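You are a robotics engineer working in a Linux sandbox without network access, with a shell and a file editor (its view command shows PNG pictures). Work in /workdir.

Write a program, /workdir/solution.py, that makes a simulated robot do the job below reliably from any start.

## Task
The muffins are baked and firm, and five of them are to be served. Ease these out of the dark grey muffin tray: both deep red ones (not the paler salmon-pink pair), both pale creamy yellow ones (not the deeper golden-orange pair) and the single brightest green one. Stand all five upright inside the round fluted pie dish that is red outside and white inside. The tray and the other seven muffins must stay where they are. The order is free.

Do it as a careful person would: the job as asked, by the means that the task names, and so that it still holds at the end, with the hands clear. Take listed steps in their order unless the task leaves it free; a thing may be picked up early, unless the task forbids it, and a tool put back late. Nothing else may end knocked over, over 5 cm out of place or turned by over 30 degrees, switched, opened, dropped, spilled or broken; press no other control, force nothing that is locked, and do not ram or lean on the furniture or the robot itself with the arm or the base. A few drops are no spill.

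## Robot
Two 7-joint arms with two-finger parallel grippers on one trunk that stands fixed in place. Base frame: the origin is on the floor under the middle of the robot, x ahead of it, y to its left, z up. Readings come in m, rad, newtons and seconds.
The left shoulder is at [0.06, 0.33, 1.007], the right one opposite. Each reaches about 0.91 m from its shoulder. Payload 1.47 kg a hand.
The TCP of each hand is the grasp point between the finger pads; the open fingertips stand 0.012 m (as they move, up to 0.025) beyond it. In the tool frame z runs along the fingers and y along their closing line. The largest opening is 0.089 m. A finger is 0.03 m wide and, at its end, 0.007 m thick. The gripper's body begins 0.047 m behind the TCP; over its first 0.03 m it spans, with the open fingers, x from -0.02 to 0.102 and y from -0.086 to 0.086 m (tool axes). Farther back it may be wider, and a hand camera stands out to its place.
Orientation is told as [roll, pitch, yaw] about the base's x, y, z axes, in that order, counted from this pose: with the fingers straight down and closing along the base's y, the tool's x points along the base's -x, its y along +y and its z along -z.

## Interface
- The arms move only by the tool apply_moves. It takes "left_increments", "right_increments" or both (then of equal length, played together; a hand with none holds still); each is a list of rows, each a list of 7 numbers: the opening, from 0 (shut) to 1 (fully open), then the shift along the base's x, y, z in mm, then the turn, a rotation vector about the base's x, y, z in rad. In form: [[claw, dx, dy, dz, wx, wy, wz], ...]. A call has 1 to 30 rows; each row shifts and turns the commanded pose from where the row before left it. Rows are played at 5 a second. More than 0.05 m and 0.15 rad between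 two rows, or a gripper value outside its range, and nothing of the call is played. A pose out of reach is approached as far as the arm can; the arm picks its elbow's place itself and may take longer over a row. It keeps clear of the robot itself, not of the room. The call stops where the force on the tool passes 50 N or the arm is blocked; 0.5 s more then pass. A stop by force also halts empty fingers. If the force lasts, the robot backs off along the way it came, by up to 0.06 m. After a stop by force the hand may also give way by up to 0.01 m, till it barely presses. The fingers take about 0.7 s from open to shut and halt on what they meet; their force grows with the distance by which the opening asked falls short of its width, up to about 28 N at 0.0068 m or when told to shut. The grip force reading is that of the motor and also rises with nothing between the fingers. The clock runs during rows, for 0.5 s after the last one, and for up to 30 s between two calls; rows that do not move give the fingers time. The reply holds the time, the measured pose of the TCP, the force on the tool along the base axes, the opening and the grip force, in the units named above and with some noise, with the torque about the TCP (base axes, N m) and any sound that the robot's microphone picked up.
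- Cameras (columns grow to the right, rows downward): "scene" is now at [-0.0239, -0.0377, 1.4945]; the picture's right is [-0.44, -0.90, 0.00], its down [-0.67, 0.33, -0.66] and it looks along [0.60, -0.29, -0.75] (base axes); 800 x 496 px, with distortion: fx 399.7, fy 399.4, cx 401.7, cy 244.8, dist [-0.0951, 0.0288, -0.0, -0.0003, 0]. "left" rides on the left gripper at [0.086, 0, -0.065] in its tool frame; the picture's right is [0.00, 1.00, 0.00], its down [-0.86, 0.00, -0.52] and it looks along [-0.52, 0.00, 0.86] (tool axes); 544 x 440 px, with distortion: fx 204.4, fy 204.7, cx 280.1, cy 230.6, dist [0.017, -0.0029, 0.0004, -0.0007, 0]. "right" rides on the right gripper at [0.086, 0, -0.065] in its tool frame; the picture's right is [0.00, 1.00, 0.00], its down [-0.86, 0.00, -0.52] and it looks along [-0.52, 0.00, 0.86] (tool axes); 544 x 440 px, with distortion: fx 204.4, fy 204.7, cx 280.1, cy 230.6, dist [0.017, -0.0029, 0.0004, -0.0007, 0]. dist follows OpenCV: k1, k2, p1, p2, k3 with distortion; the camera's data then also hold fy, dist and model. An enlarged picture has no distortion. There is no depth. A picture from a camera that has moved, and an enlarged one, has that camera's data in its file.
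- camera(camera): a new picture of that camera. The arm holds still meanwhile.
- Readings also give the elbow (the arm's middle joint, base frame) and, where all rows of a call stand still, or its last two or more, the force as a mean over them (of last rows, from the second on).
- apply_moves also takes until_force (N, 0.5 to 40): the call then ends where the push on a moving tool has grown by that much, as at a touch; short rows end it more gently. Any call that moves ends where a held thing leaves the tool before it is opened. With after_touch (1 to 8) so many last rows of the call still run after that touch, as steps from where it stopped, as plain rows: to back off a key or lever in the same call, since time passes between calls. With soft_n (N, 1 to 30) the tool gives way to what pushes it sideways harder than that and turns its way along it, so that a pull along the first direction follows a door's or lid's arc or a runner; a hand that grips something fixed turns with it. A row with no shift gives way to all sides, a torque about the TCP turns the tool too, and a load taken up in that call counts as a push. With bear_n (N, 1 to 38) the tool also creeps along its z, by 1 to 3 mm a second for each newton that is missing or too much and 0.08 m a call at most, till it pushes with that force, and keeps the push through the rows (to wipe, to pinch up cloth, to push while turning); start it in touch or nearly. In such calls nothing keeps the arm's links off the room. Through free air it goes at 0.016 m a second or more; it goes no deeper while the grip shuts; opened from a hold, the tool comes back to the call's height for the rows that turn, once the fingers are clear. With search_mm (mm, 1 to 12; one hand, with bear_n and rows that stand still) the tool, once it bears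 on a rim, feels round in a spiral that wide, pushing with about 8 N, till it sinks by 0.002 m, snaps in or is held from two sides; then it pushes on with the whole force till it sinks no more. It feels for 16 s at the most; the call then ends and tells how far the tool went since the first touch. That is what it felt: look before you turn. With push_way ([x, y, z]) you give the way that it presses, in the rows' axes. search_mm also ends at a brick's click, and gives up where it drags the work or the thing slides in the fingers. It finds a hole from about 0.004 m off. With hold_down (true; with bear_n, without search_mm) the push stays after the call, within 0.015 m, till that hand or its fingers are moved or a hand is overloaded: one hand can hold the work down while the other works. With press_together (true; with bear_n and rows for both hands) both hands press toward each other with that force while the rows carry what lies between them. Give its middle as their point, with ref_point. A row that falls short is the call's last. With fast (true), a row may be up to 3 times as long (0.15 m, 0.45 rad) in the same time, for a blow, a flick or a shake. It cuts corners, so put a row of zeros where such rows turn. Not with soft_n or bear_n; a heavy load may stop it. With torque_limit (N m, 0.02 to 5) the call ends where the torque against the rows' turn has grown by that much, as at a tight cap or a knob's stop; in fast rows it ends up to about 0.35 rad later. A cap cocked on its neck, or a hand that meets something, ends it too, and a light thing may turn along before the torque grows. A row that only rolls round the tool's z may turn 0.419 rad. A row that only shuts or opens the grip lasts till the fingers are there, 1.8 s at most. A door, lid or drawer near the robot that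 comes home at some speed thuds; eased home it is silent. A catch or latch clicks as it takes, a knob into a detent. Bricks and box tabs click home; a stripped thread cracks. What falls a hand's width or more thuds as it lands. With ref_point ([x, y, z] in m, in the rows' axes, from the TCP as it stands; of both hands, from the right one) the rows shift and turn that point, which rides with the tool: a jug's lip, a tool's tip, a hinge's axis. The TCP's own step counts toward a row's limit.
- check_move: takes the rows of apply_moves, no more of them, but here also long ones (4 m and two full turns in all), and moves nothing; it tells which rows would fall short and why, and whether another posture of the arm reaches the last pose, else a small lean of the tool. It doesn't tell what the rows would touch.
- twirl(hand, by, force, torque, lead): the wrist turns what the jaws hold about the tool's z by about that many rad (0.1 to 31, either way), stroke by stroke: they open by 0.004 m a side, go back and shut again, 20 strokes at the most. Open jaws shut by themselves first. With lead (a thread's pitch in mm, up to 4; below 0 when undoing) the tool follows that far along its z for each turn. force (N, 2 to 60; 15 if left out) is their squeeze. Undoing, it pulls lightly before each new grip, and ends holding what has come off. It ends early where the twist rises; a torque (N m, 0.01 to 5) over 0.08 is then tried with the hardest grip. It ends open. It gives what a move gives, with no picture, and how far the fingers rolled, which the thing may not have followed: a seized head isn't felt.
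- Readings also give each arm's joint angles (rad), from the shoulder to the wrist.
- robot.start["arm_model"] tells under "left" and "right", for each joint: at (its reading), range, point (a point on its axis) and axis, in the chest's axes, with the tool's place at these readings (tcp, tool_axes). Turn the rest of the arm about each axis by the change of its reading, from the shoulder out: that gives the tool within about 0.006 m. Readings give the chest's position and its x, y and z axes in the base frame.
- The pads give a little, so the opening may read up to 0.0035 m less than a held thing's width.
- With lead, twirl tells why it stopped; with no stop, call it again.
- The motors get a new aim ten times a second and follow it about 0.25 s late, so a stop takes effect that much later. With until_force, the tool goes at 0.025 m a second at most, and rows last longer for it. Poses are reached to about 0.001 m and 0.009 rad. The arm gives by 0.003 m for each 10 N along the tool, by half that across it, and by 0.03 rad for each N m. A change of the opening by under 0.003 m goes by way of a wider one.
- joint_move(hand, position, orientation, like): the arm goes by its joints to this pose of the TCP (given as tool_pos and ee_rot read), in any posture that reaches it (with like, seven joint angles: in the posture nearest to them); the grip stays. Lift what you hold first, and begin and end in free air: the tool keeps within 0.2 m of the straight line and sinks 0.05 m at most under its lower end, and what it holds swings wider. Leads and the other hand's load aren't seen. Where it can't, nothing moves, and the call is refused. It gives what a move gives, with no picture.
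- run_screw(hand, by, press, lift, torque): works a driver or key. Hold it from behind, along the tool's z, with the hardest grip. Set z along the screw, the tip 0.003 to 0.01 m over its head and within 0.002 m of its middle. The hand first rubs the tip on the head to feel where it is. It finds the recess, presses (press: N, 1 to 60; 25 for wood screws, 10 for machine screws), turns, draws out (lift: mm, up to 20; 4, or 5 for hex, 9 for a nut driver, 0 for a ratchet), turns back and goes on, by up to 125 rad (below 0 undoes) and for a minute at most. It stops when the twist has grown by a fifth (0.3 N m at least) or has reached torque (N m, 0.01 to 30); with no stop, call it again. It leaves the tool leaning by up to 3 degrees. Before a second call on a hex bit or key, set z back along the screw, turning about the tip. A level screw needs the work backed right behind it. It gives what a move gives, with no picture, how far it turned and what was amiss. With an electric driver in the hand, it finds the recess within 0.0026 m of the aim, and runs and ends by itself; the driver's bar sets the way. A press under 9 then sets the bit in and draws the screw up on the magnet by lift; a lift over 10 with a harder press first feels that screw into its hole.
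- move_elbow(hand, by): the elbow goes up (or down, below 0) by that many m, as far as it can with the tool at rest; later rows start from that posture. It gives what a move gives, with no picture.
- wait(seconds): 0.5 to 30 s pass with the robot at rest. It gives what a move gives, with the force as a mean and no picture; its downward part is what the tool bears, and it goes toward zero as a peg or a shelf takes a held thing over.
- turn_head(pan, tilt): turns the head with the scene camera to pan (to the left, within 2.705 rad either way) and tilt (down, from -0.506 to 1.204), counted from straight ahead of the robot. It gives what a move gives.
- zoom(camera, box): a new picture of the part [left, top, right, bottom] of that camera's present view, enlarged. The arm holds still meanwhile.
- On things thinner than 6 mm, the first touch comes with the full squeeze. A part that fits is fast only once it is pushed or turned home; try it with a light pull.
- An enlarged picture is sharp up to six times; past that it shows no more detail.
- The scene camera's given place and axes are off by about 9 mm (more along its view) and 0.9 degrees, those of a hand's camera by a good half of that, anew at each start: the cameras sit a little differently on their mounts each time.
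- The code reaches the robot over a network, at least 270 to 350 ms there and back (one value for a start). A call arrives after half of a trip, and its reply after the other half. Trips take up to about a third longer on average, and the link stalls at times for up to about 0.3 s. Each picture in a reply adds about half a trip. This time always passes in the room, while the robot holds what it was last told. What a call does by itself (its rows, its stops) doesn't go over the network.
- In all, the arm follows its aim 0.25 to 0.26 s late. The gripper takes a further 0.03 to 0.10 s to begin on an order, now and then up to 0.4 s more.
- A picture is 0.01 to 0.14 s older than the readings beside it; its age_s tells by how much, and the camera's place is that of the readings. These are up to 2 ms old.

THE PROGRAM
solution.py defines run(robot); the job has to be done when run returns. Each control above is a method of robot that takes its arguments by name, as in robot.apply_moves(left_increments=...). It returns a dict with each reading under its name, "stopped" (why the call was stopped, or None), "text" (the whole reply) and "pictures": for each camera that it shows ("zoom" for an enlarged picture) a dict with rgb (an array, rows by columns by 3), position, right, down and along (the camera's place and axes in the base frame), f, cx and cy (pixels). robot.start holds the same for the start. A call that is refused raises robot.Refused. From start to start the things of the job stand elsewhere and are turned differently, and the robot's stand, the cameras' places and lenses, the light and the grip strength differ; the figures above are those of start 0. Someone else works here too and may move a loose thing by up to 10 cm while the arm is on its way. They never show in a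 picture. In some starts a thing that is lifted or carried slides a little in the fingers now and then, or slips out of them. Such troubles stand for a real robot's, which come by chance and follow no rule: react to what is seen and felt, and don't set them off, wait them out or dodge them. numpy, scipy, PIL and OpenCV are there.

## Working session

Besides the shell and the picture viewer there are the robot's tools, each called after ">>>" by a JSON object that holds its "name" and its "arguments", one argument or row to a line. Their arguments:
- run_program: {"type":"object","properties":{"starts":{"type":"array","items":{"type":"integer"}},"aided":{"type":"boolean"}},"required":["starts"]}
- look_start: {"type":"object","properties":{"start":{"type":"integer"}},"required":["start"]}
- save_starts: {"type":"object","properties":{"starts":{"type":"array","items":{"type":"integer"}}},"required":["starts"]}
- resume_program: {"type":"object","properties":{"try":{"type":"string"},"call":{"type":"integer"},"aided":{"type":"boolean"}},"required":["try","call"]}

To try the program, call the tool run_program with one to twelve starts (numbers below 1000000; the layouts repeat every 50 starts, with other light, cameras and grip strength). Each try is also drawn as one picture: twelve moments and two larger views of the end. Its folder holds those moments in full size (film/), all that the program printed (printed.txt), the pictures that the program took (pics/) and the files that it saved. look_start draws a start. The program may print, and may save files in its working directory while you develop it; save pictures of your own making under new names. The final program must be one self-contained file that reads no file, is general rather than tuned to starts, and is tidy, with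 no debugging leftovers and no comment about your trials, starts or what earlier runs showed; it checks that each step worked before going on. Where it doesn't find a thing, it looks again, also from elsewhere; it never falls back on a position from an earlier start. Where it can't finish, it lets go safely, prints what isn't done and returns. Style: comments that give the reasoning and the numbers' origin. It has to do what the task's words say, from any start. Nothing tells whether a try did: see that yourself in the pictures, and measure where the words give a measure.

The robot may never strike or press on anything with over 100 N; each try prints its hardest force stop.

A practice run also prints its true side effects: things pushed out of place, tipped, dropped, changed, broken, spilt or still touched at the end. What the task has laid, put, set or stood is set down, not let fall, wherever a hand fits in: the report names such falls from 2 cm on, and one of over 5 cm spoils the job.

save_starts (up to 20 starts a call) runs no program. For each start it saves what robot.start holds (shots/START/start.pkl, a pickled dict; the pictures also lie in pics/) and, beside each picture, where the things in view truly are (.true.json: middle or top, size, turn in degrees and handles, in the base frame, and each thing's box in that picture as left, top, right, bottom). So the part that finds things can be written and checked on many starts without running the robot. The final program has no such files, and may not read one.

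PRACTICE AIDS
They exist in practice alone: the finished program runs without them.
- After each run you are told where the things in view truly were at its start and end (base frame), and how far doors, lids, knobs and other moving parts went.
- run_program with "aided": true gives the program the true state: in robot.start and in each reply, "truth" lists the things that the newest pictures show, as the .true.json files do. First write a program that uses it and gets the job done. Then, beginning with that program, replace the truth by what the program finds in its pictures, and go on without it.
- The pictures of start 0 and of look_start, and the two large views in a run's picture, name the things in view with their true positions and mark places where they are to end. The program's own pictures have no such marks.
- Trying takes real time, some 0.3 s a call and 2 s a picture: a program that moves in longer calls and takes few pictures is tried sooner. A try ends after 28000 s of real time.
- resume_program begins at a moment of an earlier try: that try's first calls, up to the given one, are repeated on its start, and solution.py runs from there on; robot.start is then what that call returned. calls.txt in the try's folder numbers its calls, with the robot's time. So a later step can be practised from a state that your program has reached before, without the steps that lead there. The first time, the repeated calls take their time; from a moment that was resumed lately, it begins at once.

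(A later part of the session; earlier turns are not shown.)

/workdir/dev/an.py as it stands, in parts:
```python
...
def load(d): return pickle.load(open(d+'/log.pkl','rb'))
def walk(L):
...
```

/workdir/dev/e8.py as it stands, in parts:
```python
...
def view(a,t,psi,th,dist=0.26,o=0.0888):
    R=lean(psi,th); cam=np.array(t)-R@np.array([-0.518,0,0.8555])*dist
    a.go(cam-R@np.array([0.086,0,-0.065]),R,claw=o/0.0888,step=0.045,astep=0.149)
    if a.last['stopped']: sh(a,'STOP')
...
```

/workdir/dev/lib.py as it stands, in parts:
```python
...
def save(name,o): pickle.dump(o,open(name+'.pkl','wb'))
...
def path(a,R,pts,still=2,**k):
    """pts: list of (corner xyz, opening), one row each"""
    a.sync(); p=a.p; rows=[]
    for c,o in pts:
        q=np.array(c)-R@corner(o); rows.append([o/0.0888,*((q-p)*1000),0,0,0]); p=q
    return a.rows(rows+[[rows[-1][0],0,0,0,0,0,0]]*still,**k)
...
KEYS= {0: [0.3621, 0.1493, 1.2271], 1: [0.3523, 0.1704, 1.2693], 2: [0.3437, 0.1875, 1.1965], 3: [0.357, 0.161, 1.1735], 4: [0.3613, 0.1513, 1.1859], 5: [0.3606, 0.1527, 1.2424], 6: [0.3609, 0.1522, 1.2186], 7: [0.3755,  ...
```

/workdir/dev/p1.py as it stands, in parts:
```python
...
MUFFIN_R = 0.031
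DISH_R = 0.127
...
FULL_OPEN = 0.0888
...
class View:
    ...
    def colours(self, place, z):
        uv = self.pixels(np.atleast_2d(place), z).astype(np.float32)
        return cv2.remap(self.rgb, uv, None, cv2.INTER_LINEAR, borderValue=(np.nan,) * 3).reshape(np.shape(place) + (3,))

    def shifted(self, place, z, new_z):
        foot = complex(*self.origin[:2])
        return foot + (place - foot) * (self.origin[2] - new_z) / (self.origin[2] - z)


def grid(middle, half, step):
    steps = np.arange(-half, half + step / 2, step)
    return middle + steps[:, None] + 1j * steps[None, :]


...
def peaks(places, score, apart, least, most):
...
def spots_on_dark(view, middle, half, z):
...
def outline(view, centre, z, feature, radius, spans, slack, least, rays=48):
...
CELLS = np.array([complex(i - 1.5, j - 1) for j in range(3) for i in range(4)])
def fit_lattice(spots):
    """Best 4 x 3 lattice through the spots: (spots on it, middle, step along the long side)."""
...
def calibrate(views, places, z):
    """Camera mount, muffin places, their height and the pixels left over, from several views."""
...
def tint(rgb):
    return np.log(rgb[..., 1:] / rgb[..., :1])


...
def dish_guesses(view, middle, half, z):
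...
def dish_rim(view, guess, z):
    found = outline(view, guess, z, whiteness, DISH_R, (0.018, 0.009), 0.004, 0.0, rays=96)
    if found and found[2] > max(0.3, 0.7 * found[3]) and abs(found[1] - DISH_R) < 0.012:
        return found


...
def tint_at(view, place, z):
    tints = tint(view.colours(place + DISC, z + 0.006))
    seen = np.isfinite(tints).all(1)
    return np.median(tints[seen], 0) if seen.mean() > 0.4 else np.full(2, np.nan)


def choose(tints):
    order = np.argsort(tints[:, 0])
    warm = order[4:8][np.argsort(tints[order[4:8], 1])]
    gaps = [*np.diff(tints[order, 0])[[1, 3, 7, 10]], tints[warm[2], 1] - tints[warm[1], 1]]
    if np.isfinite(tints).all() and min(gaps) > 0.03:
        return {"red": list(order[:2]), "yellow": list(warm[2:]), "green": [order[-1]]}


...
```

>>> {"name": "run_program", "arguments": {
  "starts": [1,2,4,5,9,13,15,19],
  "aided": true
}}

```text
start 1: the program ran to its end; ended at 199 s after 105 calls; force stops 0; side effects: none; picture: runs/019_start1/film.png
truly, at the start (base frame, m): bright green muffin middle [0.519, -0.322, 0.989]; pie dish top [0.466, -0.626, 0.947], turned 88.0 degrees; yellow muffin middle [0.519, -0.238, 0.989]; yellow muffin middle [0.519, -0.155, 0.989]; red muffin middle [0.436, -0.238, 0.989]; red muffin middle [0.436, -0.154, 0.988]; pink muffin middle [0.436, -0.322, 0.989]; muffin tin middle [0.519, -0.28, 0.982], turned -90.0 degrees; olive green muffin middle [0.603, -0.155, 0.989]; oven glove middle [0.519, -0.279, 0.954], turned 0.0 degrees; olive green muffin middle [0.603, -0.238, 0.989]; pink muffin middle [0.435, -0.404, 0.987]; cooker front right knob middle [0.477, -0.025, 0.825], turned to 0.0 degrees (shut 0.0, open 160.0)
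truly, at the end (base frame, m): bright green muffin middle [0.516, -0.324, 0.989]; pie dish top [0.466, -0.626, 0.947], turned 88.0 degrees; yellow muffin middle [0.519, -0.24, 0.989]; yellow muffin middle [0.525, -0.156, 0.989]; red muffin middle [0.436, -0.238, 0.989]; red muffin middle [0.439, -0.154, 0.988]; muffin tin middle [0.519, -0.28, 0.982], turned -92.0 degrees; olive green muffin middle [0.607, -0.16, 0.989]; pink muffin middle [0.434, -0.321, 0.989]; olive green muffin middle [0.603, -0.242, 0.989]; oven glove middle [0.519, -0.279, 0.954], turned 0.0 degrees; orange muffin middle [0.601, -0.326, 0.989]; pink muffin middle [0.43, -0.404, 0.987]; pale green muffin middle [0.515, -0.407, 0.988]; cooker front right knob middle [0.477, -0.025, 0.825], turned to 0.0 degrees (shut 0.0, open 160.0); orange muffin middle [0.598, -0.41, 0.989]
truly, parts that move: cooker front right knob turns from 0 (shut) to 160 (open) degrees: 0 at the start, 0 to 0 on the way, 0 at the end; top drawer slides from 0 (shut) to 615 (open) mm: 0 at the start, 0 to 0 on the way, 0 at the end; cooker back right knob turns from 0 (shut) to 160 (open) degrees: 0 at the start, 0 to 0 on the way, 0 at the end
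3 g 0.8 cock 3 off 1 rels -0,3,4,5,5 gs 0.9,1.1,1.1,0.6,0.8

start 2: the program ran to its end; ended at 192 s after 103 calls; force stops 0; side effects: none; picture: runs/019_start2/film.png
truly, at the start (base frame, m): bright green muffin middle [0.519, -0.272, 0.989]; pie dish top [0.463, -0.586, 0.947], turned -178.0 degrees; yellow muffin middle [0.519, -0.188, 0.989]; yellow muffin middle [0.519, -0.105, 0.989]; red muffin middle [0.436, -0.188, 0.989]; red muffin middle [0.436, -0.104, 0.988]; pink muffin middle [0.436, -0.272, 0.989]; muffin tin middle [0.519, -0.23, 0.982], turned -90.0 degrees; olive green muffin middle [0.603, -0.104, 0.989]; oven glove middle [0.519, -0.228, 0.954], turned 0.0 degrees; olive green muffin middle [0.603, -0.188, 0.989]; pink muffin middle [0.435, -0.354, 0.987]; cooker front right knob middle [0.477, 0.025, 0.825], turned to 0.0 degrees (shut 0.0, open 160.0); cooker oven dial middle [0.477, 0.25, 0.825], turned to 0.0 degrees (shut 0.0, open 260.0); cooker back right knob middle [0.477, 0.115, 0.825], turned to 0.0 degrees (shut 0.0, open 160.0); orange muffin middle [0.603, -0.272, 0.989]
truly, at the end (base frame, m): bright green muffin middle [0.515, -0.274, 0.989]; pie dish top [0.463, -0.586, 0.947], turned -178.0 degrees; yellow muffin middle [0.526, -0.184, 0.996]; yellow muffin middle [0.522, -0.104, 0.989]; red muffin middle [0.436, -0.186, 0.989]; red muffin middle [0.44, -0.1, 0.988]; muffin tin middle [0.518, -0.23, 0.982], turned -93.0 degrees; olive green muffin middle [0.609, -0.11, 0.989]; pink muffin middle [0.433, -0.271, 0.989]; olive green muffin middle [0.604, -0.193, 0.989]; oven glove middle [0.519, -0.228, 0.954], turned 0.0 degrees; orange muffin middle [0.6, -0.277, 0.989]; pink muffin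 middle [0.428, -0.351, 0.987]; pale green muffin middle [0.513, -0.357, 0.988]; cooker front right knob middle [0.477, 0.025, 0.825], turned to 0.0 degrees (shut 0.0, open 160.0); orange muffin middle [0.594, -0.36, 0.989]
truly, parts that move: cooker front right knob turns from 0 (shut) to 160 (open) degrees: 0 at the start, 0 to 0 on the way, 0 at the end; cooker oven dial turns from 0 (shut) to 260 (open) degrees: 0 at the start, 0 to 0 on the way, 0 at the end; cooker back right knob turns from 0 (shut) to 160 (open) degrees: 0 at the start, 0 to 0 on the way, 0 at the end; top drawer slides from 0 (shut) to 615 (open) mm: 0 at the start, 0 to 0 on the way, 0 at the end
g 0.1 cock 1 off 3 rels 1,4,11,23,39 gs 1.2,1.3,0.1,0.0,0.1

start 4: the program ran to its end; ended at 178 s after 105 calls; force stops 0; side effects: none; picture: runs/019_start4/film.png
truly, at the start (base frame, m): bright green muffin middle [0.519, -0.372, 0.989]; pie dish top [0.496, -0.727, 0.947], turned 179.0 degrees; yellow muffin middle [0.519, -0.288, 0.989]; yellow muffin middle [0.519, -0.205, 0.989]; red muffin middle [0.436, -0.288, 0.989]; red muffin middle [0.436, -0.204, 0.988]; pink muffin middle [0.436, -0.372, 0.989]; muffin tin middle [0.519, -0.33, 0.982], turned -90.0 degrees; olive green muffin middle [0.603, -0.205, 0.989]; oven glove middle [0.519, -0.329, 0.954], turned 0.0 degrees; olive green muffin middle [0.603, -0.288, 0.989]; pink muffin middle [0.435, -0.454, 0.987]; cooker oven dial middle [0.477, 0.15, 0.825], turned to 0.0 degrees (shut 0.0, open 260.0); orange muffin middle [0.603, -0.372, 0.989]; pale green muffin middle [0.519, -0.455, 0.988]; cooker front right knob middle [0.477, -0.075, 0.825], turned to 0.0 degrees (shut 0.0, open 160.0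)
truly, at the end (base frame, m): bright green muffin middle [0.519, -0.372, 0.989]; pie dish top [0.496, -0.727, 0.947], turned 179.0 degrees; yellow muffin middle [0.519, -0.286, 0.989]; yellow muffin middle [0.516, -0.204, 0.989]; red muffin middle [0.437, -0.288, 0.989]; red muffin middle [0.433, -0.204, 0.988]; muffin tin middle [0.518, -0.33, 0.982], turned -89.0 degrees; olive green muffin middle [0.6, -0.205, 0.989]; pink muffin middle [0.431, -0.378, 0.996]; olive green muffin middle [0.6, -0.289, 0.989]; oven glove middle [0.519, -0.329, 0.954], turned 0.0 degrees; orange muffin middle [0.601, -0.372, 0.989]; pink muffin middle [0.434, -0.456, 0.987]; pale green muffin middle [0.517, -0.456, 0.988]; cooker front right knob middle [0.477, -0.075, 0.825], turned to 0.0 degrees (shut 0.0, open 160.0); orange muffin middle [0.601, -0.456, 0.989]
truly, parts that move: cooker oven dial turns from 0 (shut) to 260 (open) degrees: 0 at the start, 0 to 0 on the way, 0 at the end; cooker front right knob turns from 0 (shut) to 160 (open) degrees: 0 at the start, 0 to 0 on the way, 0 at the end; top drawer slides from 0 (shut) to 615 (open) mm: 0 at the start, 0 to 0 on the way, 0 at the end; cooker back right knob turns from 0 (shut) to 160 (open) degrees: 0 at the start, 0 to 0 on the way, 0 at the end
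g 0.1 cock 1 off 4 rels 1,5,10,23,39 gs 0.6,0.9,0.0,0.0,0.1

start 5: the program ran to its end; ended at 195 s after 105 calls; force stops 0; side effects: none; picture: runs/019_start5/film.png
truly, at the start (base frame, m): bright green muffin middle [0.569, -0.322, 0.989]; pie dish top [0.533, -0.668, 0.947], turned -178.0 degrees; yellow muffin middle [0.569, -0.238, 0.989]; yellow muffin middle [0.569, -0.155, 0.989]; red muffin middle [0.486, -0.238, 0.989]; red muffin middle [0.486, -0.154, 0.988]; pink muffin middle [0.486, -0.322, 0.989]; muffin tin middle [0.569, -0.28, 0.982], turned -90.0 degrees; oven glove middle [0.569, -0.279, 0.954], turned 0.0 degrees; pink muffin middle [0.485, -0.404, 0.987]; olive green muffin middle [0.653, -0.155, 0.989]; olive green muffin middle [0.653, -0.238, 0.989]; pale green muffin middle [0.569, -0.405, 0.988]; orange muffin middle [0.653, -0.322, 0.989]; cooker front right knob middle [0.527, -0.025, 0.825], turned to 0.0 degrees (shut 0.0, open 160.0)
truly, at the end (base frame, m): bright green muffin middle [0.568, -0.321, 0.989]; yellow muffin middle [0.571, -0.236, 0.989]; yellow muffin middle [0.571, -0.152, 0.989]; red muffin middle [0.484, -0.238, 0.989]; red muffin middle [0.486, -0.153, 0.988]; muffin tin middle [0.569, -0.279, 0.982], turned -90.0 degrees; pink muffin middle [0.487, -0.319, 0.989]; olive green muffin middle [0.653, -0.154, 0.989]; olive green muffin middle [0.653, -0.237, 0.989]; oven glove middle [0.569, -0.279, 0.954], turned 0.0 degrees; orange muffin middle [0.652, -0.322, 0.989]; pink muffin middle [0.482, -0.405, 0.987]; pale green muffin middle [0.57, -0.403, 0.988]; orange muffin middle [0.651, -0.405, 0.989]; cooker front right knob middle [0.527, -0.025, 0.825], turned to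 0.0 degrees (shut 0.0, open 160.0); large burner cap middle [0.69, 0.057, 0.901], turned -90.0 degrees
truly, parts that move: cooker front right knob turns from 0 (shut) to 160 (open) degrees: 0 at the start, 0 to 0 on the way, 0 at the end; top drawer slides from 0 (shut) to 615 (open) mm: 0 at the start, 0 to 0 on the way, 0 at the end; cooker back right knob turns from 0 (shut) to 160 (open) degrees: 0 at the start, 0 to 0 on the way, 0 at the end
7 g 1.3 cock 6 off 2 rels -3,1,2,1,1 gs 1.8,1.1,1.5,1.5,1.3

start 9: the program ran to its end; ended at 191 s after 104 calls; force stops 0; side effects: none; picture: runs/019_start9/film.png
truly, at the start (base frame, m): bright green muffin middle [0.519, -0.322, 0.989]; pie dish top [0.488, -0.764, 0.947], turned 2.0 degrees; yellow muffin middle [0.519, -0.238, 0.989]; yellow muffin middle [0.519, -0.155, 0.989]; red muffin middle [0.436, -0.238, 0.989]; red muffin middle [0.436, -0.154, 0.988]; pink muffin middle [0.436, -0.322, 0.989]; muffin tin middle [0.519, -0.28, 0.982], turned -90.0 degrees; olive green muffin middle [0.603, -0.154, 0.989]; olive green muffin middle [0.603, -0.238, 0.989]; oven glove middle [0.519, -0.278, 0.954], turned 0.0 degrees; pink muffin middle [0.435, -0.404, 0.987]; cooker oven dial middle [0.477, 0.2, 0.825], turned to 0.0 degrees (shut 0.0, open 260.0); cooker back right knob middle [0.477, 0.065, 0.825], turned to 0.0 degrees (shut 0.0, open 160.0); orange muffin middle [0.603, -0.322, 0.989]; large burner cap middle [0.64, 0.057, 0.901], turned -90.0 degrees
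truly, at the end (base frame, m): bright green muffin middle [0.516, -0.323, 0.989]; yellow muffin middle [0.52, -0.239, 0.989]; yellow muffin middle [0.524, -0.152, 0.989]; red muffin middle [0.436, -0.236, 0.989]; red muffin middle [0.437, -0.153, 0.988]; muffin tin middle [0.519, -0.28, 0.982], turned -92.0 degrees; olive green muffin middle [0.605, -0.156, 0.989]; pink muffin middle [0.435, -0.32, 0.989]; olive green muffin middle [0.603, -0.239, 0.989]; oven glove middle [0.519, -0.278, 0.954], turned 0.0 degrees; orange muffin middle [0.602, -0.323, 0.989]; pink muffin middle [0.432, -0.402, 0.987]; pale green muffin middle [0.517, -0.405, 0.988]; cooker front right knob middle [0.477, -0.025, 0.825], turned to 0.0 degrees (shut 0.0, open 160.0); orange muffin middle [0.598, -0.407, 0.989]; large burner cap middle [0.64, 0.057, 0.901], turned -90.0 degrees
truly, parts that move: cooker oven dial turns from 0 (shut) to 260 (open) degrees: 0 at the start, 0 to 0 on the way, 0 at the end; cooker back right knob turns from 0 (shut) to 160 (open) degrees: 0 at the start, 0 to 0 on the way, 0 at the end; top drawer slides from 0 (shut) to 615 (open) mm: 0 at the start, 0 to 0 on the way, 0 at the end; cooker front right knob turns from 0 (shut) to 160 (open) degrees: 0 at the start, 0 to 0 on the way, 0 at the end
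 0.0 cock 1 off 1 rels -0,2,11,24,37 gs 1.6,0.6,0.0,0.1,0.0

start 13: the program ran to its end; ended at 192 s after 105 calls; force stops 0; side effects: none; picture: runs/019_start13/film.png
truly, at the start (base frame, m): bright green muffin middle [0.569, -0.272, 0.989]; pie dish top [0.514, -0.581, 0.947], turned 179.0 degrees; yellow muffin middle [0.569, -0.188, 0.989]; yellow muffin middle [0.569, -0.105, 0.989]; red muffin middle [0.486, -0.188, 0.989]; red muffin middle [0.486, -0.104, 0.988]; pink muffin middle [0.486, -0.272, 0.989]; muffin tin middle [0.569, -0.23, 0.982], turned -90.0 degrees; pink muffin middle [0.485, -0.354, 0.987]; oven glove middle [0.569, -0.228, 0.954], turned 0.0 degrees; olive green muffin middle [0.653, -0.104, 0.989]
truly, at the end (base frame, m): bright green muffin middle [0.567, -0.273, 0.989]; pie dish top [0.514, -0.581, 0.947], turned 179.0 degrees; yellow muffin middle [0.57, -0.186, 0.989]; yellow muffin middle [0.57, -0.101, 0.989]; red muffin middle [0.484, -0.186, 0.989]; red muffin middle [0.484, -0.102, 0.988]; muffin tin middle [0.568, -0.229, 0.982], turned -90.0 degrees; olive green muffin middle [0.653, -0.104, 0.989]; pink muffin middle [0.483, -0.272, 0.989]; olive green muffin middle [0.651, -0.187, 0.989]; oven glove middle [0.569, -0.228, 0.954], turned 0.0 degrees; orange muffin middle [0.651, -0.271, 0.989]; pink muffin middle [0.482, -0.354, 0.987]; pale green muffin middle [0.569, -0.356, 0.988]; cooker front right knob middle [0.527, 0.025, 0.825], turned to 0.0 degrees (shut 0.0, open 160.0); orange muffin middle [0.651, -0.355, 0.989]
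truly, parts that move: top drawer slides from 0 (shut) to 615 (open) mm: 0 at the start, 0 to 0 on the way, 0 at the end; cooker front right knob turns from 0 (shut) to 160 (open) degrees: 0 at the start, 0 to 0 on the way, 0 at the end; cooker back right knob turns from 0 (shut) to 160 (open) degrees: 0 at the start, 0 to 0 on the way, 0 at the end
 0.0 cock 1 off 3 rels -1,2,12,23,39 gs 1.2,1.1,0.1,0.0,0.0

start 15: the program ran to its end; ended at 203 s after 104 calls; force stops 0; side effects: none; picture: runs/019_start15/film.png
truly, at the start (base frame, m): bright green muffin middle [0.569, -0.322, 0.989]; pie dish top [0.533, -0.817, 0.947], turned -83.0 degrees; yellow muffin middle [0.569, -0.238, 0.989]; yellow muffin middle [0.569, -0.155, 0.989]; red muffin middle [0.486, -0.238, 0.989]; red muffin middle [0.486, -0.154, 0.988]; pink muffin middle [0.486, -0.322, 0.989]; muffin tin middle [0.569, -0.28, 0.982], turned -90.0 degrees; olive green muffin middle [0.653, -0.155, 0.989]; oven glove middle [0.569, -0.279, 0.954], turned 0.0 degrees; olive green muffin middle [0.653, -0.238, 0.989]; pink muffin middle [0.485, -0.404, 0.987]; orange muffin middle [0.653, -0.322, 0.989]; pale green muffin middle [0.569, -0.405, 0.988]; cooker front right knob middle [0.527, -0.025, 0.825], turned to 0.0 degrees (shut 0.0, open 160.0); cooker back right knob middle [0.527, 0.065, 0.825], turned to 0.0 degrees (shut 0.0, open 160.0)
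truly, at the end (base frame, m): bright green muffin middle [0.566, -0.324, 0.989]; yellow muffin middle [0.567, -0.239, 0.989]; yellow muffin middle [0.571, -0.157, 0.989]; red muffin middle [0.486, -0.239, 0.989]; red muffin middle [0.487, -0.154, 0.988]; muffin tin middle [0.569, -0.281, 0.982], turned -92.0 degrees; olive green muffin middle [0.655, -0.158, 0.989]; pink muffin middle [0.482, -0.322, 0.989]; olive green muffin middle [0.653, -0.241, 0.989]; oven glove middle [0.569, -0.279, 0.954], turned 0.0 degrees; orange muffin middle [0.651, -0.324, 0.989]; pink muffin middle [0.482, -0.404, 0.987]; pale green muffin middle [0.566, -0.407, 0.988]; cooker front right knob middle [0.527, -0.025, 0.825], turned to 0.0 degrees (shut 0.0, open 160.0); orange muffin middle [0.649, -0.409, 0.989]; large burner cap middle [0.69, 0.057, 0.901], turned -90.0 degrees
truly, parts that move: cooker front right knob turns from 0 (shut) to 160 (open) degrees: 0 at the start, 0 to 0 on the way, 0 at the end; cooker back right knob turns from 0 (shut) to 160 (open) degrees: 0 at the start, 0 to 0 on the way, 0 at the end; top drawer slides from 0 (shut) to 615 (open) mm: 0 at the start, 0 to 0 on the way, 0 at the end
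 0.1 cock 1 off 3 rels -1,3,11,22,39 gs 0.8,0.5,0.1,0.1,0.1

start 19: the program ran to its end; ended at 184 s after 104 calls; force stops 0; side effects: none; picture: runs/019_start19/film.png
truly, at the start (base frame, m): bright green muffin middle [0.519, -0.322, 0.989]; pie dish top [0.471, -0.694, 0.947], turned -8.0 degrees; yellow muffin middle [0.519, -0.238, 0.989]; yellow muffin middle [0.519, -0.155, 0.989]; red muffin middle [0.436, -0.238, 0.989]; red muffin middle [0.436, -0.154, 0.988]; pink muffin middle [0.436, -0.322, 0.989]; muffin tin middle [0.519, -0.28, 0.982], turned -90.0 degrees; olive green muffin middle [0.603, -0.155, 0.989]; olive green muffin middle [0.603, -0.238, 0.989]; oven glove middle [0.519, -0.279, 0.954], turned 0.0 degrees; pink muffin middle [0.435, -0.404, 0.987]; orange muffin middle [0.603, -0.322, 0.989]; pale green muffin middle [0.519, -0.405, 0.988]; cooker front right knob middle [0.477, -0.025, 0.825], turned to 0.0 degrees (shut 0.0, open 160.0); cooker oven dial middle [0.477, 0.2, 0.825], turned to 0.0 degrees (shut 0.0, open 260.0)
truly, at the end (base frame, m): bright green muffin middle [0.516, -0.324, 0.989]; yellow muffin middle [0.519, -0.24, 0.989]; yellow muffin middle [0.521, -0.157, 0.989]; red muffin middle [0.436, -0.239, 0.989]; red muffin middle [0.436, -0.153, 0.988]; muffin tin middle [0.519, -0.28, 0.982], turned -91.0 degrees; olive green muffin middle [0.606, -0.158, 0.989]; pink muffin middle [0.434, -0.322, 0.989]; olive green muffin middle [0.603, -0.241, 0.989]; oven glove middle [0.519, -0.279, 0.954], turned 0.0 degrees; orange muffin middle [0.601, -0.325, 0.989]; pink muffin middle [0.432, -0.403, 0.987]; pale green muffin middle [0.516, -0.406, 0.988]; cooker front right knob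 middle [0.477, -0.025, 0.825], turned to 0.0 degrees (shut 0.0, open 160.0); orange muffin middle [0.6, -0.409, 0.989]; large burner cap middle [0.64, 0.057, 0.901], turned -90.0 degrees
truly, parts that move: cooker front right knob turns from 0 (shut) to 160 (open) degrees: 0 at the start, 0 to 0 on the way, 0 at the end; cooker oven dial turns from 0 (shut) to 260 (open) degrees: 0 at the start, 0 to 0 on the way, 0 at the end; top drawer slides from 0 (shut) to 615 (open) mm: 0 at the start, 0 to 0 on the way, 0 at the end; cooker back right knob turns from 0 (shut) to 160 (open) degrees: 0 at the start, 0 to 0 on the way, 0 at the end
 0.1 cock 1 off 5 rels -0,3,11,23,39 gs 0.9,0.5,0.1,0.1,0.1
```

```bash
cd /workdir; python dev/r12.py 019; cat runs/019_*/out.txt | grep ^R | sort | awk '{print $2,substr($3,1,6),$7,$9,$11,$13,$25,$27}' | paste - - 
```

```text
L27s-3o48 rel [37  6  4 38 39 39 38 37] dent [ 5.  -3.   4.5  2.5  3.5  3.8  4.7  4.8] med 4.1 len -0.1 w0 61.5
L35s0o48 rel [ 3 38  5  2 39 40 37  5] dent [7.2 7.5 2.3 6.  3.8 2.  6.8 6. ] med 6.0 len -0.1 w0 62.2
L35s0o50 rel [ 4 40  4 38 40 39  3 40] dent [ 4.2  5.   4.3  5.5  4.5 -0.5  5.   3.5] med 4.4 len -0.1 w0 62.2
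L35s3o48 rel [ 7 39 39 39 39 37  4 39] dent [3.2 5.8 4.8 4.5 4.  4.  1.5 4.2] med 4.1 len -0.6 w0 61.9
L45s-4o48 rel [31 38 38  6 38  6 40  6] dent [5.5 4.5 5.2 3.3 2.  4.  4.5 5.8] med 4.5 len 0.6 w0 62.6
L45s0o48 rel [ 1  3 38  3  2  3  1  6] dent [4.5 8.3 5.8 7.3 6.5 5.8 4.5 3.5] med 5.8 len 0.0 w0 61.7
L45s5o48 rel [37  3 37 38  5  5 37 37] dent [4.5 7.5 4.5 4.5 2.5 2.5 5.  3.2] med 4.5 len 0.3 w0 62.1
L55s5o48 rel [41  2 39 39 37  6  2 38] dent [3.2 6.2 3.8 4.  3.7 4.  8.8 3.5] med 3.9 len 0.6 w0 62.1
L27s-3o48 bright 0.989 0.9856 3.6 0 -0,3,11,21,38 1.7,0.9,0.2,0.1,0.2	L27s-3o48 pale_g 0.988 0.9821 2.2 5 3,3,5,6,5 1.1,1.6,1.2,0.7,1.3
L27s-3o48 pale_g 0.988 0.9814 0.7 5 1,3,11,24,38 1.7,1.3,0.0,0.0,0.1	L27s-3o48 pink_m 0.987 0.9838 1.8 4 3,5,12,23,39 1.4,1.2,0.0,0.0,0.1
L27s-3o48 red_mu 0.988 0.9845 3.9 1 -0,2,11,24,37 1.6,0.6,0.0,0.1,0.0	L27s-3o48 red_mu 0.988 0.9868 4.0 0 1,5,10,23,39 0.6,0.9,0.0,0.0,0.1
L27s-3o48 yellow 0.989 0.9843 4.5 0 -2,1,4,5,4 0.5,1.1,0.2,0.9,1.3	L27s-3o48 yellow 0.989 0.9851 3.8 0 -2,2,10,22,37 2.4,0.6,0.0,0.1,0.2
L35s0o48 pale_g 0.988 0.9830 0.3 4 2,3,5,4,5 1.9,1.5,1.7,1.5,1.0	L35s0o48 pale_g 0.988 0.9830 2.2 4 2,3,12,23,39 0.5,0.8,0.1,0.0,0.1
L35s0o48 pink_m 0.987 0.9811 2.7 5 1,4,13,24,40 1.8,1.0,0.0,0.0,0.0	L35s0o48 pink_m 0.989 0.9846 4.9 0 -0,3,5,5,5 0.9,1.3,0.8,0.6,0.6
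L35s0o48 pink_m 0.989 0.9847 5.5 0 -1,3,10,22,38 1.0,1.4,0.1,0.0,0.0	L35s0o48 red_mu 0.989 0.9843 4.9 0 -2,2,2,2,3 1.8,1.0,1.0,1.1,0.8
L35s0o48 red_mu 0.989 0.9851 4.4 0 -2,3,4,4,37 2.2,0.9,1.2,0.9,0.0	L35s0o48 yellow 0.989 0.9861 2.9 0 -2,2,2,3,3 1.9,0.8,1.3,1.3,1.1
L35s0o50 pale_g 0.988 0.9838 2.1 4 4,3,9,24,39 0.0,0.3,0.1,0.0,0.0	L35s0o50 pink_m 0.987 0.9846 2.8 4 3,5,12,24,40 0.8,0.3,0.0,0.0,0.1
L35s0o50 pink_m 0.987 0.9835 2.3 3 2,3,12,24,40 0.4,1.0,0.1,0.0,0.1	L35s0o50 pink_m 0.989 0.9848 5.0 0 -0,2,9,22,38 1.1,1.1,0.1,0.0,0.0
L35s0o50 red_mu 0.988 0.9858 4.1 0 -0,3,4,5,5 0.9,1.1,1.1,0.6,0.8	L35s0o50 red_mu 0.989 0.9847 5.0 0 -0,3,11,23,40 0.1,0.4,0.1,0.0,0.0
L35s0o50 red_mu 0.989 0.9856 3.7 0 -0,3,3,5,4 0.0,0.4,0.9,0.5,1.3	L35s0o50 yellow 0.989 0.9853 4.0 0 -2,1,3,3,3 0.7,0.5,0.9,0.9,0.7
L35s3o48 pale_g 0.988 0.9825 2.1 4 3,3,4,4,4 0.9,1.2,0.8,1.3,1.2	L35s3o48 pale_g 0.988 0.9816 2.3 4 3,3,5,5,7 1.4,0.9,0.9,0.8,0.9
L35s3o48 red_mu 0.988 0.9838 4.6 1 -0,3,11,23,39 0.9,0.5,0.1,0.1,0.1	L35s3o48 red_mu 0.988 0.9839 3.8 1 -1,2,12,23,39 1.2,1.1,0.1,0.0,0.0
L35s3o48 red_mu 0.988 0.9844 3.6 0 -1,3,11,22,39 0.8,0.5,0.1,0.1,0.1	L35s3o48 red_mu 0.988 0.9857 3.8 0 1,4,11,23,39 1.2,1.3,0.1,0.0,0.1
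L35s3o48 red_mu 0.989 0.9847 5.3 0 -1,3,12,22,39 0.5,1.2,0.0,0.0,0.1	L35s3o48 red_mu 0.989 0.9855 3.3 0 -1,3,4,4,37 1.3,0.5,0.8,0.7,0.0
L45s-4o48 bright 0.989 0.9845 3.8 2 -1,2,4,6,6 1.6,0.5,1.0,0.9,0.7	L45s-4o48 bright 0.989 0.9848 3.8 1 -1,2,5,15,31 1.8,1.3,1.0,0.1,0.0
L45s-4o48 pink_m 0.987 0.9840 2.3 4 2,5,6,24,40 1.7,1.3,0.9,0.0,0.1	L45s-4o48 pink_m 0.989 0.9851 5.4 0 0,4,5,6,6 1.4,0.7,1.3,0.9,0.6
L45s-4o48 pink_m 0.989 0.9851 5.7 0 0,3,9,23,38 0.9,0.6,0.1,0.1,0.1	L45s-4o48 red_mu 0.989 0.9838 5.6 0 -0,2,5,5,6 1.1,1.3,0.4,0.3,0.5
L45s-4o48 red_mu 0.989 0.9859 4.1 0 -1,3,11,22,38 1.4,0.8,0.1,0.1,0.0	L45s-4o48 yellow 0.989 0.9860 4.5 0 -0,3,11,22,38 0.7,0.5,0.1,0.1,0.0
L45s0o48 bright 0.989 0.9843 3.7 0 -3,2,2,3,3 2.0,0.6,0.7,0.3,0.8	L45s0o48 bright 0.989 0.9841 4.5 0 -3,1,3,3,3 1.6,1.2,1.2,1.1,1.0
L45s0o48 bright 0.989 0.9827 5.6 2 -2,1,2,3,3 0.6,0.7,0.9,0.7,0.7	L45s0o48 pale_g 0.988 0.9822 1.0 5 2,4,6,6,6 1.2,0.7,1.0,1.0,0.6
L45s0o48 red_mu 0.988 0.9842 2.3 0 -3,1,2,1,1 1.8,1.1,1.5,1.5,1.3	L45s0o48 yellow 0.989 0.9834 5.1 0 -4,1,2,21,38 1.1,1.0,0.7,0.0,0.1
L45s0o48 yellow 0.989 0.9838 4.3 0 -2,1,2,3,3 0.7,0.8,0.4,0.7,1.1	L45s0o48 yellow 0.989 0.9846 3.5 0 -2,-0,1,1,1 1.5,0.7,1.2,0.5,1.1
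L45s5o48 bright 0.989 0.9839 5.9 1 -2,3,10,23,37 0.5,0.8,0.0,0.0,0.1	L45s5o48 bright 0.989 0.9843 4.3 0 -2,2,4,5,5 1.1,1.4,0.5,1.1,0.8
L45s5o48 pink_m 0.989 0.9830 5.7 0 -2,2,5,23,37 1.0,1.2,0.7,0.1,0.1	L45s5o48 pink_m 0.989 0.9838 5.1 0 -1,3,10,23,37 1.1,1.3,0.1,0.0,0.1
L45s5o48 yellow 0.989 0.9842 5.3 0 -3,2,2,3,3 1.5,0.8,0.9,1.2,0.9	L45s5o48 yellow 0.989 0.9838 4.6 0 -2,2,4,5,5 0.9,0.7,0.9,0.6,0.5
L45s5o48 yellow 0.989 0.9842 4.3 0 -2,3,10,23,37 1.3,0.7,0.0,0.1,0.1	L45s5o48 yellow 0.989 0.9847 4.8 0 -1,3,11,22,38 0.8,0.4,0.1,0.0,0.1
L55s5o48 pink_m 0.987 0.9836 3.3 5 3,6,12,24,39 1.4,1.0,0.0,0.0,0.1	L55s5o48 pink_m 0.987 0.9842 2.6 5 3,6,12,23,41 0.9,0.3,0.0,0.0,0.0
L55s5o48 pink_m 0.987 0.9830 3.6 5 2,5,12,25,39 1.3,1.2,0.0,0.0,0.0	L55s5o48 pink_m 0.989 0.9834 5.6 0 -2,1,11,23,37 0.8,0.5,0.2,0.1,0.1
L55s5o48 yellow 0.989 0.9841 3.9 0 -3,1,2,2,2 1.9,1.5,0.7,1.1,1.2	L55s5o48 yellow 0.989 0.9847 3.7 0 -2,1,2,2,2 2.0,1.6,1.0,1.1,1.2
L55s5o48 yellow 0.989 0.9858 4.0 0 -1,2,5,22,38 1.7,0.8,0.5,0.1,0.0	L55s5o48 yellow 0.989 0.9862 3.2 0 -1,2,4,6,6 1.2,0.1,1.0,0.6,0.9
```

```bash
cd /workdir; cat > dev/t9.py <<'E'
import sys,glob; sys.path.insert(0,'/workdir/dev')
from an import *
exec(open('/workdir/dev/p1.py').read())
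out=[]
for dr in sorted(glob.glob('runs/012_*')+glob.glob('runs/013_*')+glob.glob('runs/017_*')):
    L=load(dr); lines=[l for l in open(dr+'/out.txt') if l.startswith('dish')]
    pics=[(d,l) for i,d,l,c,m,t in walk(L) if d['call']=='camera' and any('look_in_dish' in w for w in d['who']) and 'right' in d['pictures']]
    dish=complex(lines[0].split()[1])
    for k,(d,l) in enumerate(pics):
        out.append((dr,k,d['pictures']['right'],l['right_opening'],dish,[t for t in d.get('truth',[]) if t['name'].endswith('muffin')]))
pickle.dump(out,open('/workdir/dev/dishpics.pkl','wb')); print(len(out))
E
python dev/t9.py; cat dev/e11.py
```

```text
198


def run(robot):
    job = Job(robot); arm = job.arm
    rng = np.random.default_rng(int(_LOG[0]['left_tool_pos'][2] * 1e4))
    job.survey(); job.look_over_tray()
    job.dish, job.dish_z = job.spot_dish(), job.top - 0.012
    job.look_in_dish()
    light_side = CELLS[sum(job.wanted.values(), [])].mean()
    order = sorted(sum(job.wanted.values(), []), key=lambda c: (CELLS[c] / light_side).real)
    middle = job.cups.mean()
    modes = list(rng.permutation(['rim', 'edge', 'dish', 'rim2'])) + ['tray']
    for cup, mode in zip(order, modes):
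        if not job.ease_out(cup): print('failed', cup); continue
        if mode == 'rim': p = job.dish + rng.uniform(0.115, 0.135) * np.exp(1j * rng.uniform(0.6, 1.7))
        elif mode == 'rim2': p = job.dish + rng.uniform(0.10, 0.125) * np.exp(1j * rng.uniform(-1.5, 1.5))
        elif mode == 'edge': p = middle + rng.uniform(-0.06, 0.05) - 1j * rng.uniform(0.155, 0.19)
        elif mode == 'dish': p = job.dish + rng.uniform(0, 0.08) * np.exp(1j * rng.uniform(0, 6.3))
        else: p = middle + rng.uniform(-0.06, 0.04) + 1j * rng.uniform(-0.12, 0.04)
        arm.move(dict(place=p, heading=heading_at(p)), pace=0.035)
        arm.move(dict(opening=0.064), rest=2)
        print('drop', mode, np.round(p, 3))
    STATE = dict(cups=job.cups, tints=job.tints, wanted=job.wanted, dish=job.dish, dish_z=job.dish_z, top=job.top, mount=arm.mount)
    seen = {}
    for f in (0, 0.5, 1):
        p = middle + f * (job.dish - middle)
        arm.look_at(p, job.top, heading_at(p), 31, 0.27); _LOG[-1]['tag'] = 'search'
        for t in _LOG[-1]['truth']:
            if t['name'] in ('red muffin', 'yellow muffin', 'bright green muffin'): seen[t['name'], tuple(np.round(t['centre'], 2))] = t
    for (name, _), t in seen.items():
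        c = np.array(t['centre'])
        if c[2] < 0.9: continue
        p = complex(*c[:2]); h = heading_at(p)
        for shift in (0.1j, -0.09, -0.1j):
            arm.look_at(p + shift * np.exp(1j * np.radians(h)), 0.98, h, 31, 0.22); _LOG[-1]['tag'] = ('triple', name, c)
    arm.look_at(job.dish, job.dish_z, heading_at(job.dish), 35, 0.25); _LOG[-1]['tag'] = 'dish'
    _LOG[0]['state'] = STATE
```

```bash
cd /workdir; cat > dev/t10.py <<'E'
import sys,glob; sys.path.insert(0,'/workdir/dev')
from an import *
exec(open('/workdir/dev/p1.py').read())
from PIL import Image, ImageDraw
tiles=[]
for dr in sorted(glob.glob('runs/016_*')):
    L=load(dr)
    if 'state' not in L[0]: continue
    S=L[0]['state']; seen=[]
    for d in L:
        t=d.get('tag')
        if isinstance(t,tuple):
            key=(t[1],tuple(np.round(t[2],2)))
            n=seen.count(key); seen.append(key)
            if n!=1: continue
            v=View(d['pictures']['right'],S['mount'],FULL_OPEN); c=complex(*t[2][:2])
            P=c-np.linspace(-.07,.07,200)[:,None]-1j*np.linspace(-.07,.07,200)[None,:]
            im=Image.fromarray(np.clip(np.nan_to_num(v.colours(P,t[2][2]))*1.3,0,255).astype(np.uint8)); ImageDraw.Draw(im).text((2,2),'%s %s z%.3f'%(dr[-2:],t[1][:3],t[2][2]),fill=(255,255,0)); tiles.append(np.array(im))
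n=7; tiles+= [np.zeros_like(tiles[0])]*(-len(tiles)%n)
Image.fromarray(np.vstack([np.hstack(tiles[i:i+n]) for i in range(0,len(tiles),n)])).save('dev/m.png')
E
python dev/t10.py
```

```text
(no output)
```

View /workdir/dev/m.png

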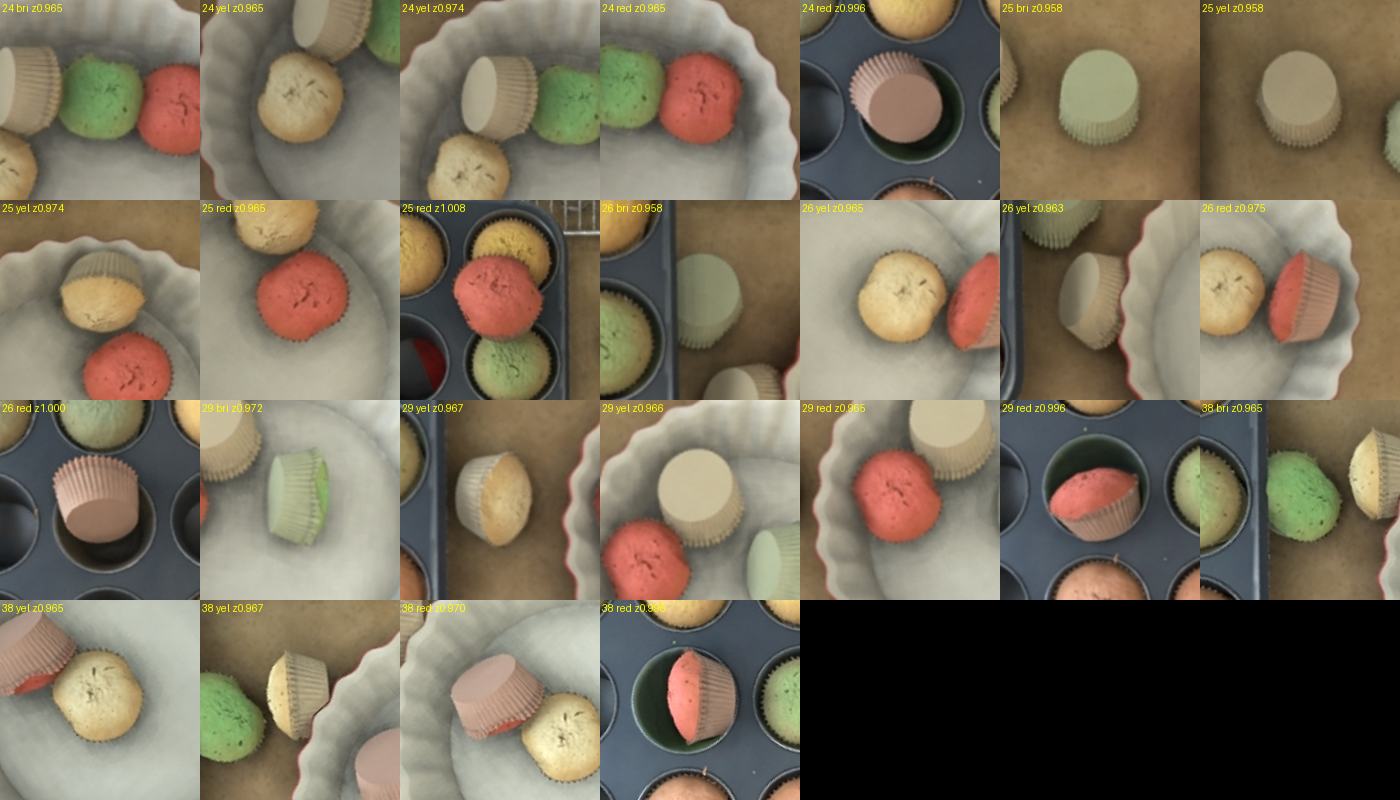

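```bash
cd /workdir; cat > dev/t11.py <<'E'
import sys,glob; sys.path.insert(0,'/workdir/dev')
from an import *
src=open('/workdir/dev/p1.py').read()+open('/workdir/dev/p2.py').read()+open('/workdir/dev/p3.py').read()
exec(src)
class Fake:
    Refused=Exception
    def __init__(s,L): s.L=L; s.i=0; s.start=L[0]
    def __getattr__(s,n):
        def f(**k):
            s.i+=1; assert s.L[s.i]['call']==n,(n,s.L[s.i]['call']); return s.L[s.i]
        return f
states={}
for dr in sorted(glob.glob('runs/012_*')+glob.glob('runs/013_*')+glob.glob('runs/017_*')):
    L=load(dr)
    pics=[(d,l) for i,d,l,c,m,t in walk(L) if d['call']=='camera' and any('survey' in w for w in d['who'])][-4:]
    views=[View(d['pictures']['right'],opening=l['right_opening']) for d,l in pics]
    v=views[2]; mid=complex(*(v.origin+v.axes[2]*0.29)[:2])
    count,found,step=fit_lattice(spots_on_dark(v,mid,0.35,0.9955))
    mount,places,level,error=calibrate(views,found+step*CELLS,0.9955)
    tints=np.nanmedian([[tint_at(view,p,level) for p in places] for view in views],0)
    states[dr]=dict(mount=mount,cups=places,level=level,tints=tints,wanted=choose(tints))
    print(dr,round(error,2),round(level,4),flush=True)
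pickle.dump(states,open('dev/states.pkl','wb'))
E
python dev/t11.py | paste - - - -
python - <<'E'
import sys,glob; sys.path.insert(0,'/workdir/dev')
from an import *
from lib import KEYS
import json
held=[];empty=[]
for dr in sorted(glob.glob('/workdir/runs/012_*')+glob.glob('/workdir/runs/013_*')+glob.glob('/workdir/runs/017_*')):
    for i,d,l,c,m,t in walk(load(dr)):
        if d['call']!='apply_moves': continue
        w=(d['who'] or [''])[-1].split(':')[0]
        if w in('take','set_in_dish') and l['right_opening']<0.05 and c[2]>1.025: held.append(l['right_gripper_force'])
        if l['right_opening']>0.06: empty.append(l['right_gripper_force'])
print('held',len(held),np.percentile(held,[0,1,5,25,50,100])); print('empty',len(empty),np.percentile(empty,[0,50,95,99,100]))
off=[]
for s in range(40):
    f=glob.glob('/workdir/shots/%d/**/*.true.json'%s,recursive=True)
    for g in f:
        T=json.load(open(g)); T=T if isinstance(T,list) else T.get('things',T)
        tin=[t for t in T if t['name']=='muffin tin']
        if tin: off.append((s,round(KEYS[s][1]-tin[0]['centre'][1],2),round(tin[0]['centre'][1],2))); break
print(sorted(off,key=lambda o:o[1])[:14])
L=load('/workdir/runs/017_start20'); print(L[0]['arm_model']['right'])
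E
```

```text
runs/012_start0 0.11 0.9949	runs/012_start1 0.15 0.996	runs/012_start10 0.12 0.9958	runs/012_start12 0.13 0.9955
runs/012_start16 0.09 0.9953	runs/012_start27 0.08 0.9927	runs/012_start3 0.12 0.9964	runs/012_start36 0.1 0.9952
runs/012_start4 0.17 0.9953	runs/012_start7 0.14 0.9963	runs/013_start11 0.11 0.9967	runs/013_start13 0.13 0.9958
runs/013_start14 0.1 0.9969	runs/013_start15 0.12 0.9967	runs/013_start17 0.2 0.9979	runs/013_start18 0.13 0.9952
runs/013_start19 0.13 0.9959	runs/013_start2 0.12 0.9963	runs/013_start5 0.1 0.9949	runs/013_start6 0.14 0.9959
runs/013_start8 0.13 0.9958	runs/013_start9 0.12 0.9954	runs/017_start128 0.12 0.9967	runs/017_start2 0.16 0.9965
runs/017_start20 0.13 0.9965	runs/017_start217 0.13 0.9946	runs/017_start318 0.11 0.9954	runs/017_start423 0.17 0.9951
runs/017_start530 0.14 0.997	runs/017_start631 0.1 0.9954	runs/017_start732 0.15 0.9967	runs/017_start837 0.16 0.9969
held 318 [0.7 1.  1.1 1.5 1.8 3.1]
empty 1222 [0.  0.1 0.2 0.2 0.3]
[(27, 0.31, -0.08), (12, 0.38, -0.08), (38, 0.4, -0.08), (2, 0.42, -0.23), (9, 0.42, -0.28), (24, 0.42, -0.23), (29, 0.42, -0.23), (5, 0.43, -0.28), (6, 0.43, -0.28), (22, 0.43, -0.23), (34, 0.43, -0.28), (3, 0.44, -0.28), (7, 0.44, -0.33), (13, 0.44, -0.23)]
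{'at': [1.14755, -0.49916, -0.43389, 1.83993, -0.2063, 1.7572, -2.41903], 'range': [[-3.05433, 3.05433], [-2.02458, 2.05949], [-3.05433, 3.05433], [-0.05236, 3.15905], [-3.05433, 3.05433], [-1.65806, 3.10669], [-3.05433, 3.05433]], 'point': [[0.06, -0.33, 0.0], [0.06, -0.33, 0.0], [0.0024, -0.4579, 0.2573], [0.0397, -0.4288, 0.2801], [0.2922, -0.2275, 0.4181], [0.2922, -0.2275, 0.4181], [0.3492, -0.1772, 0.3211]], 'axis': [[0.0, 0.0, 1.0], [-0.9117, 0.4108, 0.0], [-0.1966, -0.4364, 0.878], [-0.6756, 0.7093, 0.2012], [0.7373, 0.6497, 0.1853], [-0.6611, 0.7503, 0.0], [0.0, -0.0001, -1.0]], 'slides': [False, False, False, False, False, False, False], 'tcp': [0.3492, -0.1772, 0.1713], 'tool_axes': [[-1.0, 0.0003, 0.0], [0.0003, 1.0, 0.0], [0.0, -0.0001, -1.0]]}
```

```bash
cd /workdir; python - <<'E'
import sys,glob,json; sys.path.insert(0,'/workdir/dev')
from an import *
o=[]
for s in range(40):
    for g in glob.glob('/workdir/shots/%d/**/*.true.json'%s,recursive=True):
        T=json.load(open(g)); T=T if isinstance(T,list) else T.get('things',T)
        d=[t for t in T if t['name']=='pie dish']
        if d:
            p=d[0].get('top',d[0].get('centre')); o.append((round(abs(complex(p[0]-0.06,p[1]+0.33)),3),s,p[0],p[1])); break
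o.sort(); print(len(o)); print(o[:4]); print(o[-8:])
far=[]
for dr in sorted(glob.glob('/workdir/runs/012_*')+glob.glob('/workdir/runs/013_*')+glob.glob('/workdir/runs/017_*')):
    b=max((abs(complex(c[0]-0.06,c[1]+0.33)),l['right_joint angles'][3],c[2]) for i,d,l,c,m,t in walk(load(dr)))
    far.append((np.round(b,3).tolist(),dr[-12:]))
print(sorted(far)[-5:])
E
ls shots | wc -l
```

```text
40
[(0.415, 12, 0.462, -0.432), (0.422, 38, 0.466, -0.446), (0.467, 36, 0.491, -0.509), (0.477, 2, 0.463, -0.586)]
[(0.61, 9, 0.488, -0.764), (0.62, 18, 0.477, -0.789), (0.626, 25, 0.467, -0.805), (0.636, 3, 0.472, -0.815), (0.66, 37, 0.487, -0.833), (0.668, 28, 0.478, -0.851), (0.679, 15, 0.533, -0.817), (0.697, 7, 0.472, -0.892)]
[([0.701, 1.752, 1.04], 's/012_start3'), ([0.723, 1.761, 0.956], '017_start837'), ([0.733, 1.583, 1.041], '017_start128'), ([0.742, 1.553, 1.039], '/013_start15'), ([0.76, 1.466, 1.037], 's/012_start7')]
40
```

```bash
cd /workdir; cat > dev/t12.py <<'E'
import sys,glob; sys.path.insert(0,'/workdir/dev')
from an import *
exec(open('/workdir/dev/p1.py').read())
P=pickle.load(open('dev/dishpics.pkl','rb')); S=pickle.load(open('dev/states.pkl','rb'))
def muffins_on_white(view, centre, z):
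    step = 0.002
    places = grid(centre, DISH_R, step)
    tints = tint(cv2.GaussianBlur(view.colours(places, z), (5, 5), 0))
    within = (np.abs(places - centre) < DISH_R - 0.01) & np.isfinite(tints).all(-1)
    white = np.median(tints[within], 0)
    off=np.linalg.norm(tints - white, axis=-1)
    coloured = (within & (off > 0.14)).astype(np.uint8)
    coloured = cv2.morphologyEx(coloured, cv2.MORPH_CLOSE, np.ones((3, 3), np.uint8))
    depth = cv2.GaussianBlur(cv2.distanceTransform(coloured, cv2.DIST_L2, 5) * step, (5, 5), 0)
    found = []
    for guess in peaks(places, depth, 0.04, 0.012, 7):
        fit = outline(view, guess, z, lambda rgb: np.linalg.norm(tint(rgb) - white, axis=-1), MUFFIN_R, (0.012, 0.006), 0.002, 0.0)
        found.append(fit if fit and abs(fit[0] - guess) < 0.015 else (guess, 0.0, 0.0, 0.0))
    bg=within.copy()
    for f in found: bg&=np.abs(places-f[0])>0.036
    return found,white,np.percentile(off[bg],[95,99.5])
rows=[];bgs=[]
for dr,k,pic,op,dish,T in P:
    st=S[dr]; v=View(pic,st['mount'],op)
    g=dish_guesses(v,dish,0.1,0.985); f=dish_rim(v,g[0],0.985)
    z=v.origin[2]-(v.origin[2]-0.985)*DISH_R/f[1]; c=v.shifted(f[0],0.985,z); zz=z-0.012
    F,white,bg=muffins_on_white(v,c,zz); bgs.append(bg)
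    if len(F)!=k: print(dr,k,len(F),[np.round(f[1:],3) for f in F if not 0.029<f[1]<0.033])
    for f in F:
        t=tint_at(v,f[0],zz); d={kind:np.linalg.norm(t-st['tints'][c].mean(0)) for kind,c in st['wanted'].items()}
        kind=min(d,key=d.get); rows.append((kind,f[1],f[2],d[kind],np.linalg.norm(t-white),dr,k))
print('bg',np.percentile(bgs,[50,95,100],axis=0).round(3).T)
for kind in('red','yellow','green'):
    a=np.array([r[1:5] for r in rows if r[0]==kind]); print(kind,len(a),'r,on,dist,offwhite\n',np.percentile(a,[0,2,50,98,100],axis=0).round(4).T)
E
python dev/t12.py
```

```text
runs/013_start17 5 4 []
runs/013_start17 6 5 []
runs/013_start18 5 4 []
runs/013_start18 6 4 []
runs/013_start18 7 5 []
runs/013_start2 5 4 []
runs/013_start2 6 4 []
runs/013_start2 7 4 []
runs/013_start2 8 4 []
runs/017_start732 3 2 [array([0.036, 0.812, 1.   ])]
runs/017_start732 4 3 [array([0.036, 0.771, 1.   ])]
runs/017_start732 5 4 [array([0.036, 0.771, 1.   ])]
bg [[0.084 0.126 0.146]
 [0.094 0.144 0.393]]
red 173 r,on,dist,offwhite
 [[0.0302 0.0302 0.0306 0.031  0.0359]
 [0.7708 0.7708 0.8542 1.     1.    ]
 [0.0237 0.0315 0.0678 0.1011 0.1142]
 [0.8253 0.8384 0.9005 0.9525 0.9839]]
yellow 201 r,on,dist,offwhite
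 [[3.070e-02 3.090e-02 3.120e-02 3.140e-02 3.150e-02]
 [7.083e-01 7.500e-01 8.125e-01 8.958e-01 9.167e-01]
 [8.000e-04 1.400e-03 1.430e-02 1.079e-01 1.098e-01]
 [1.684e-01 1.755e-01 2.575e-01 3.524e-01 3.572e-01]]
green 126 r,on,dist,offwhite
 [[0.0301 0.0302 0.0308 0.0312 0.0312]
 [0.7292 0.7708 0.8125 0.8958 0.9375]
 [0.0262 0.0308 0.0435 0.0637 0.0649]
 [0.3024 0.3058 0.3176 0.3345 0.3369]]
```

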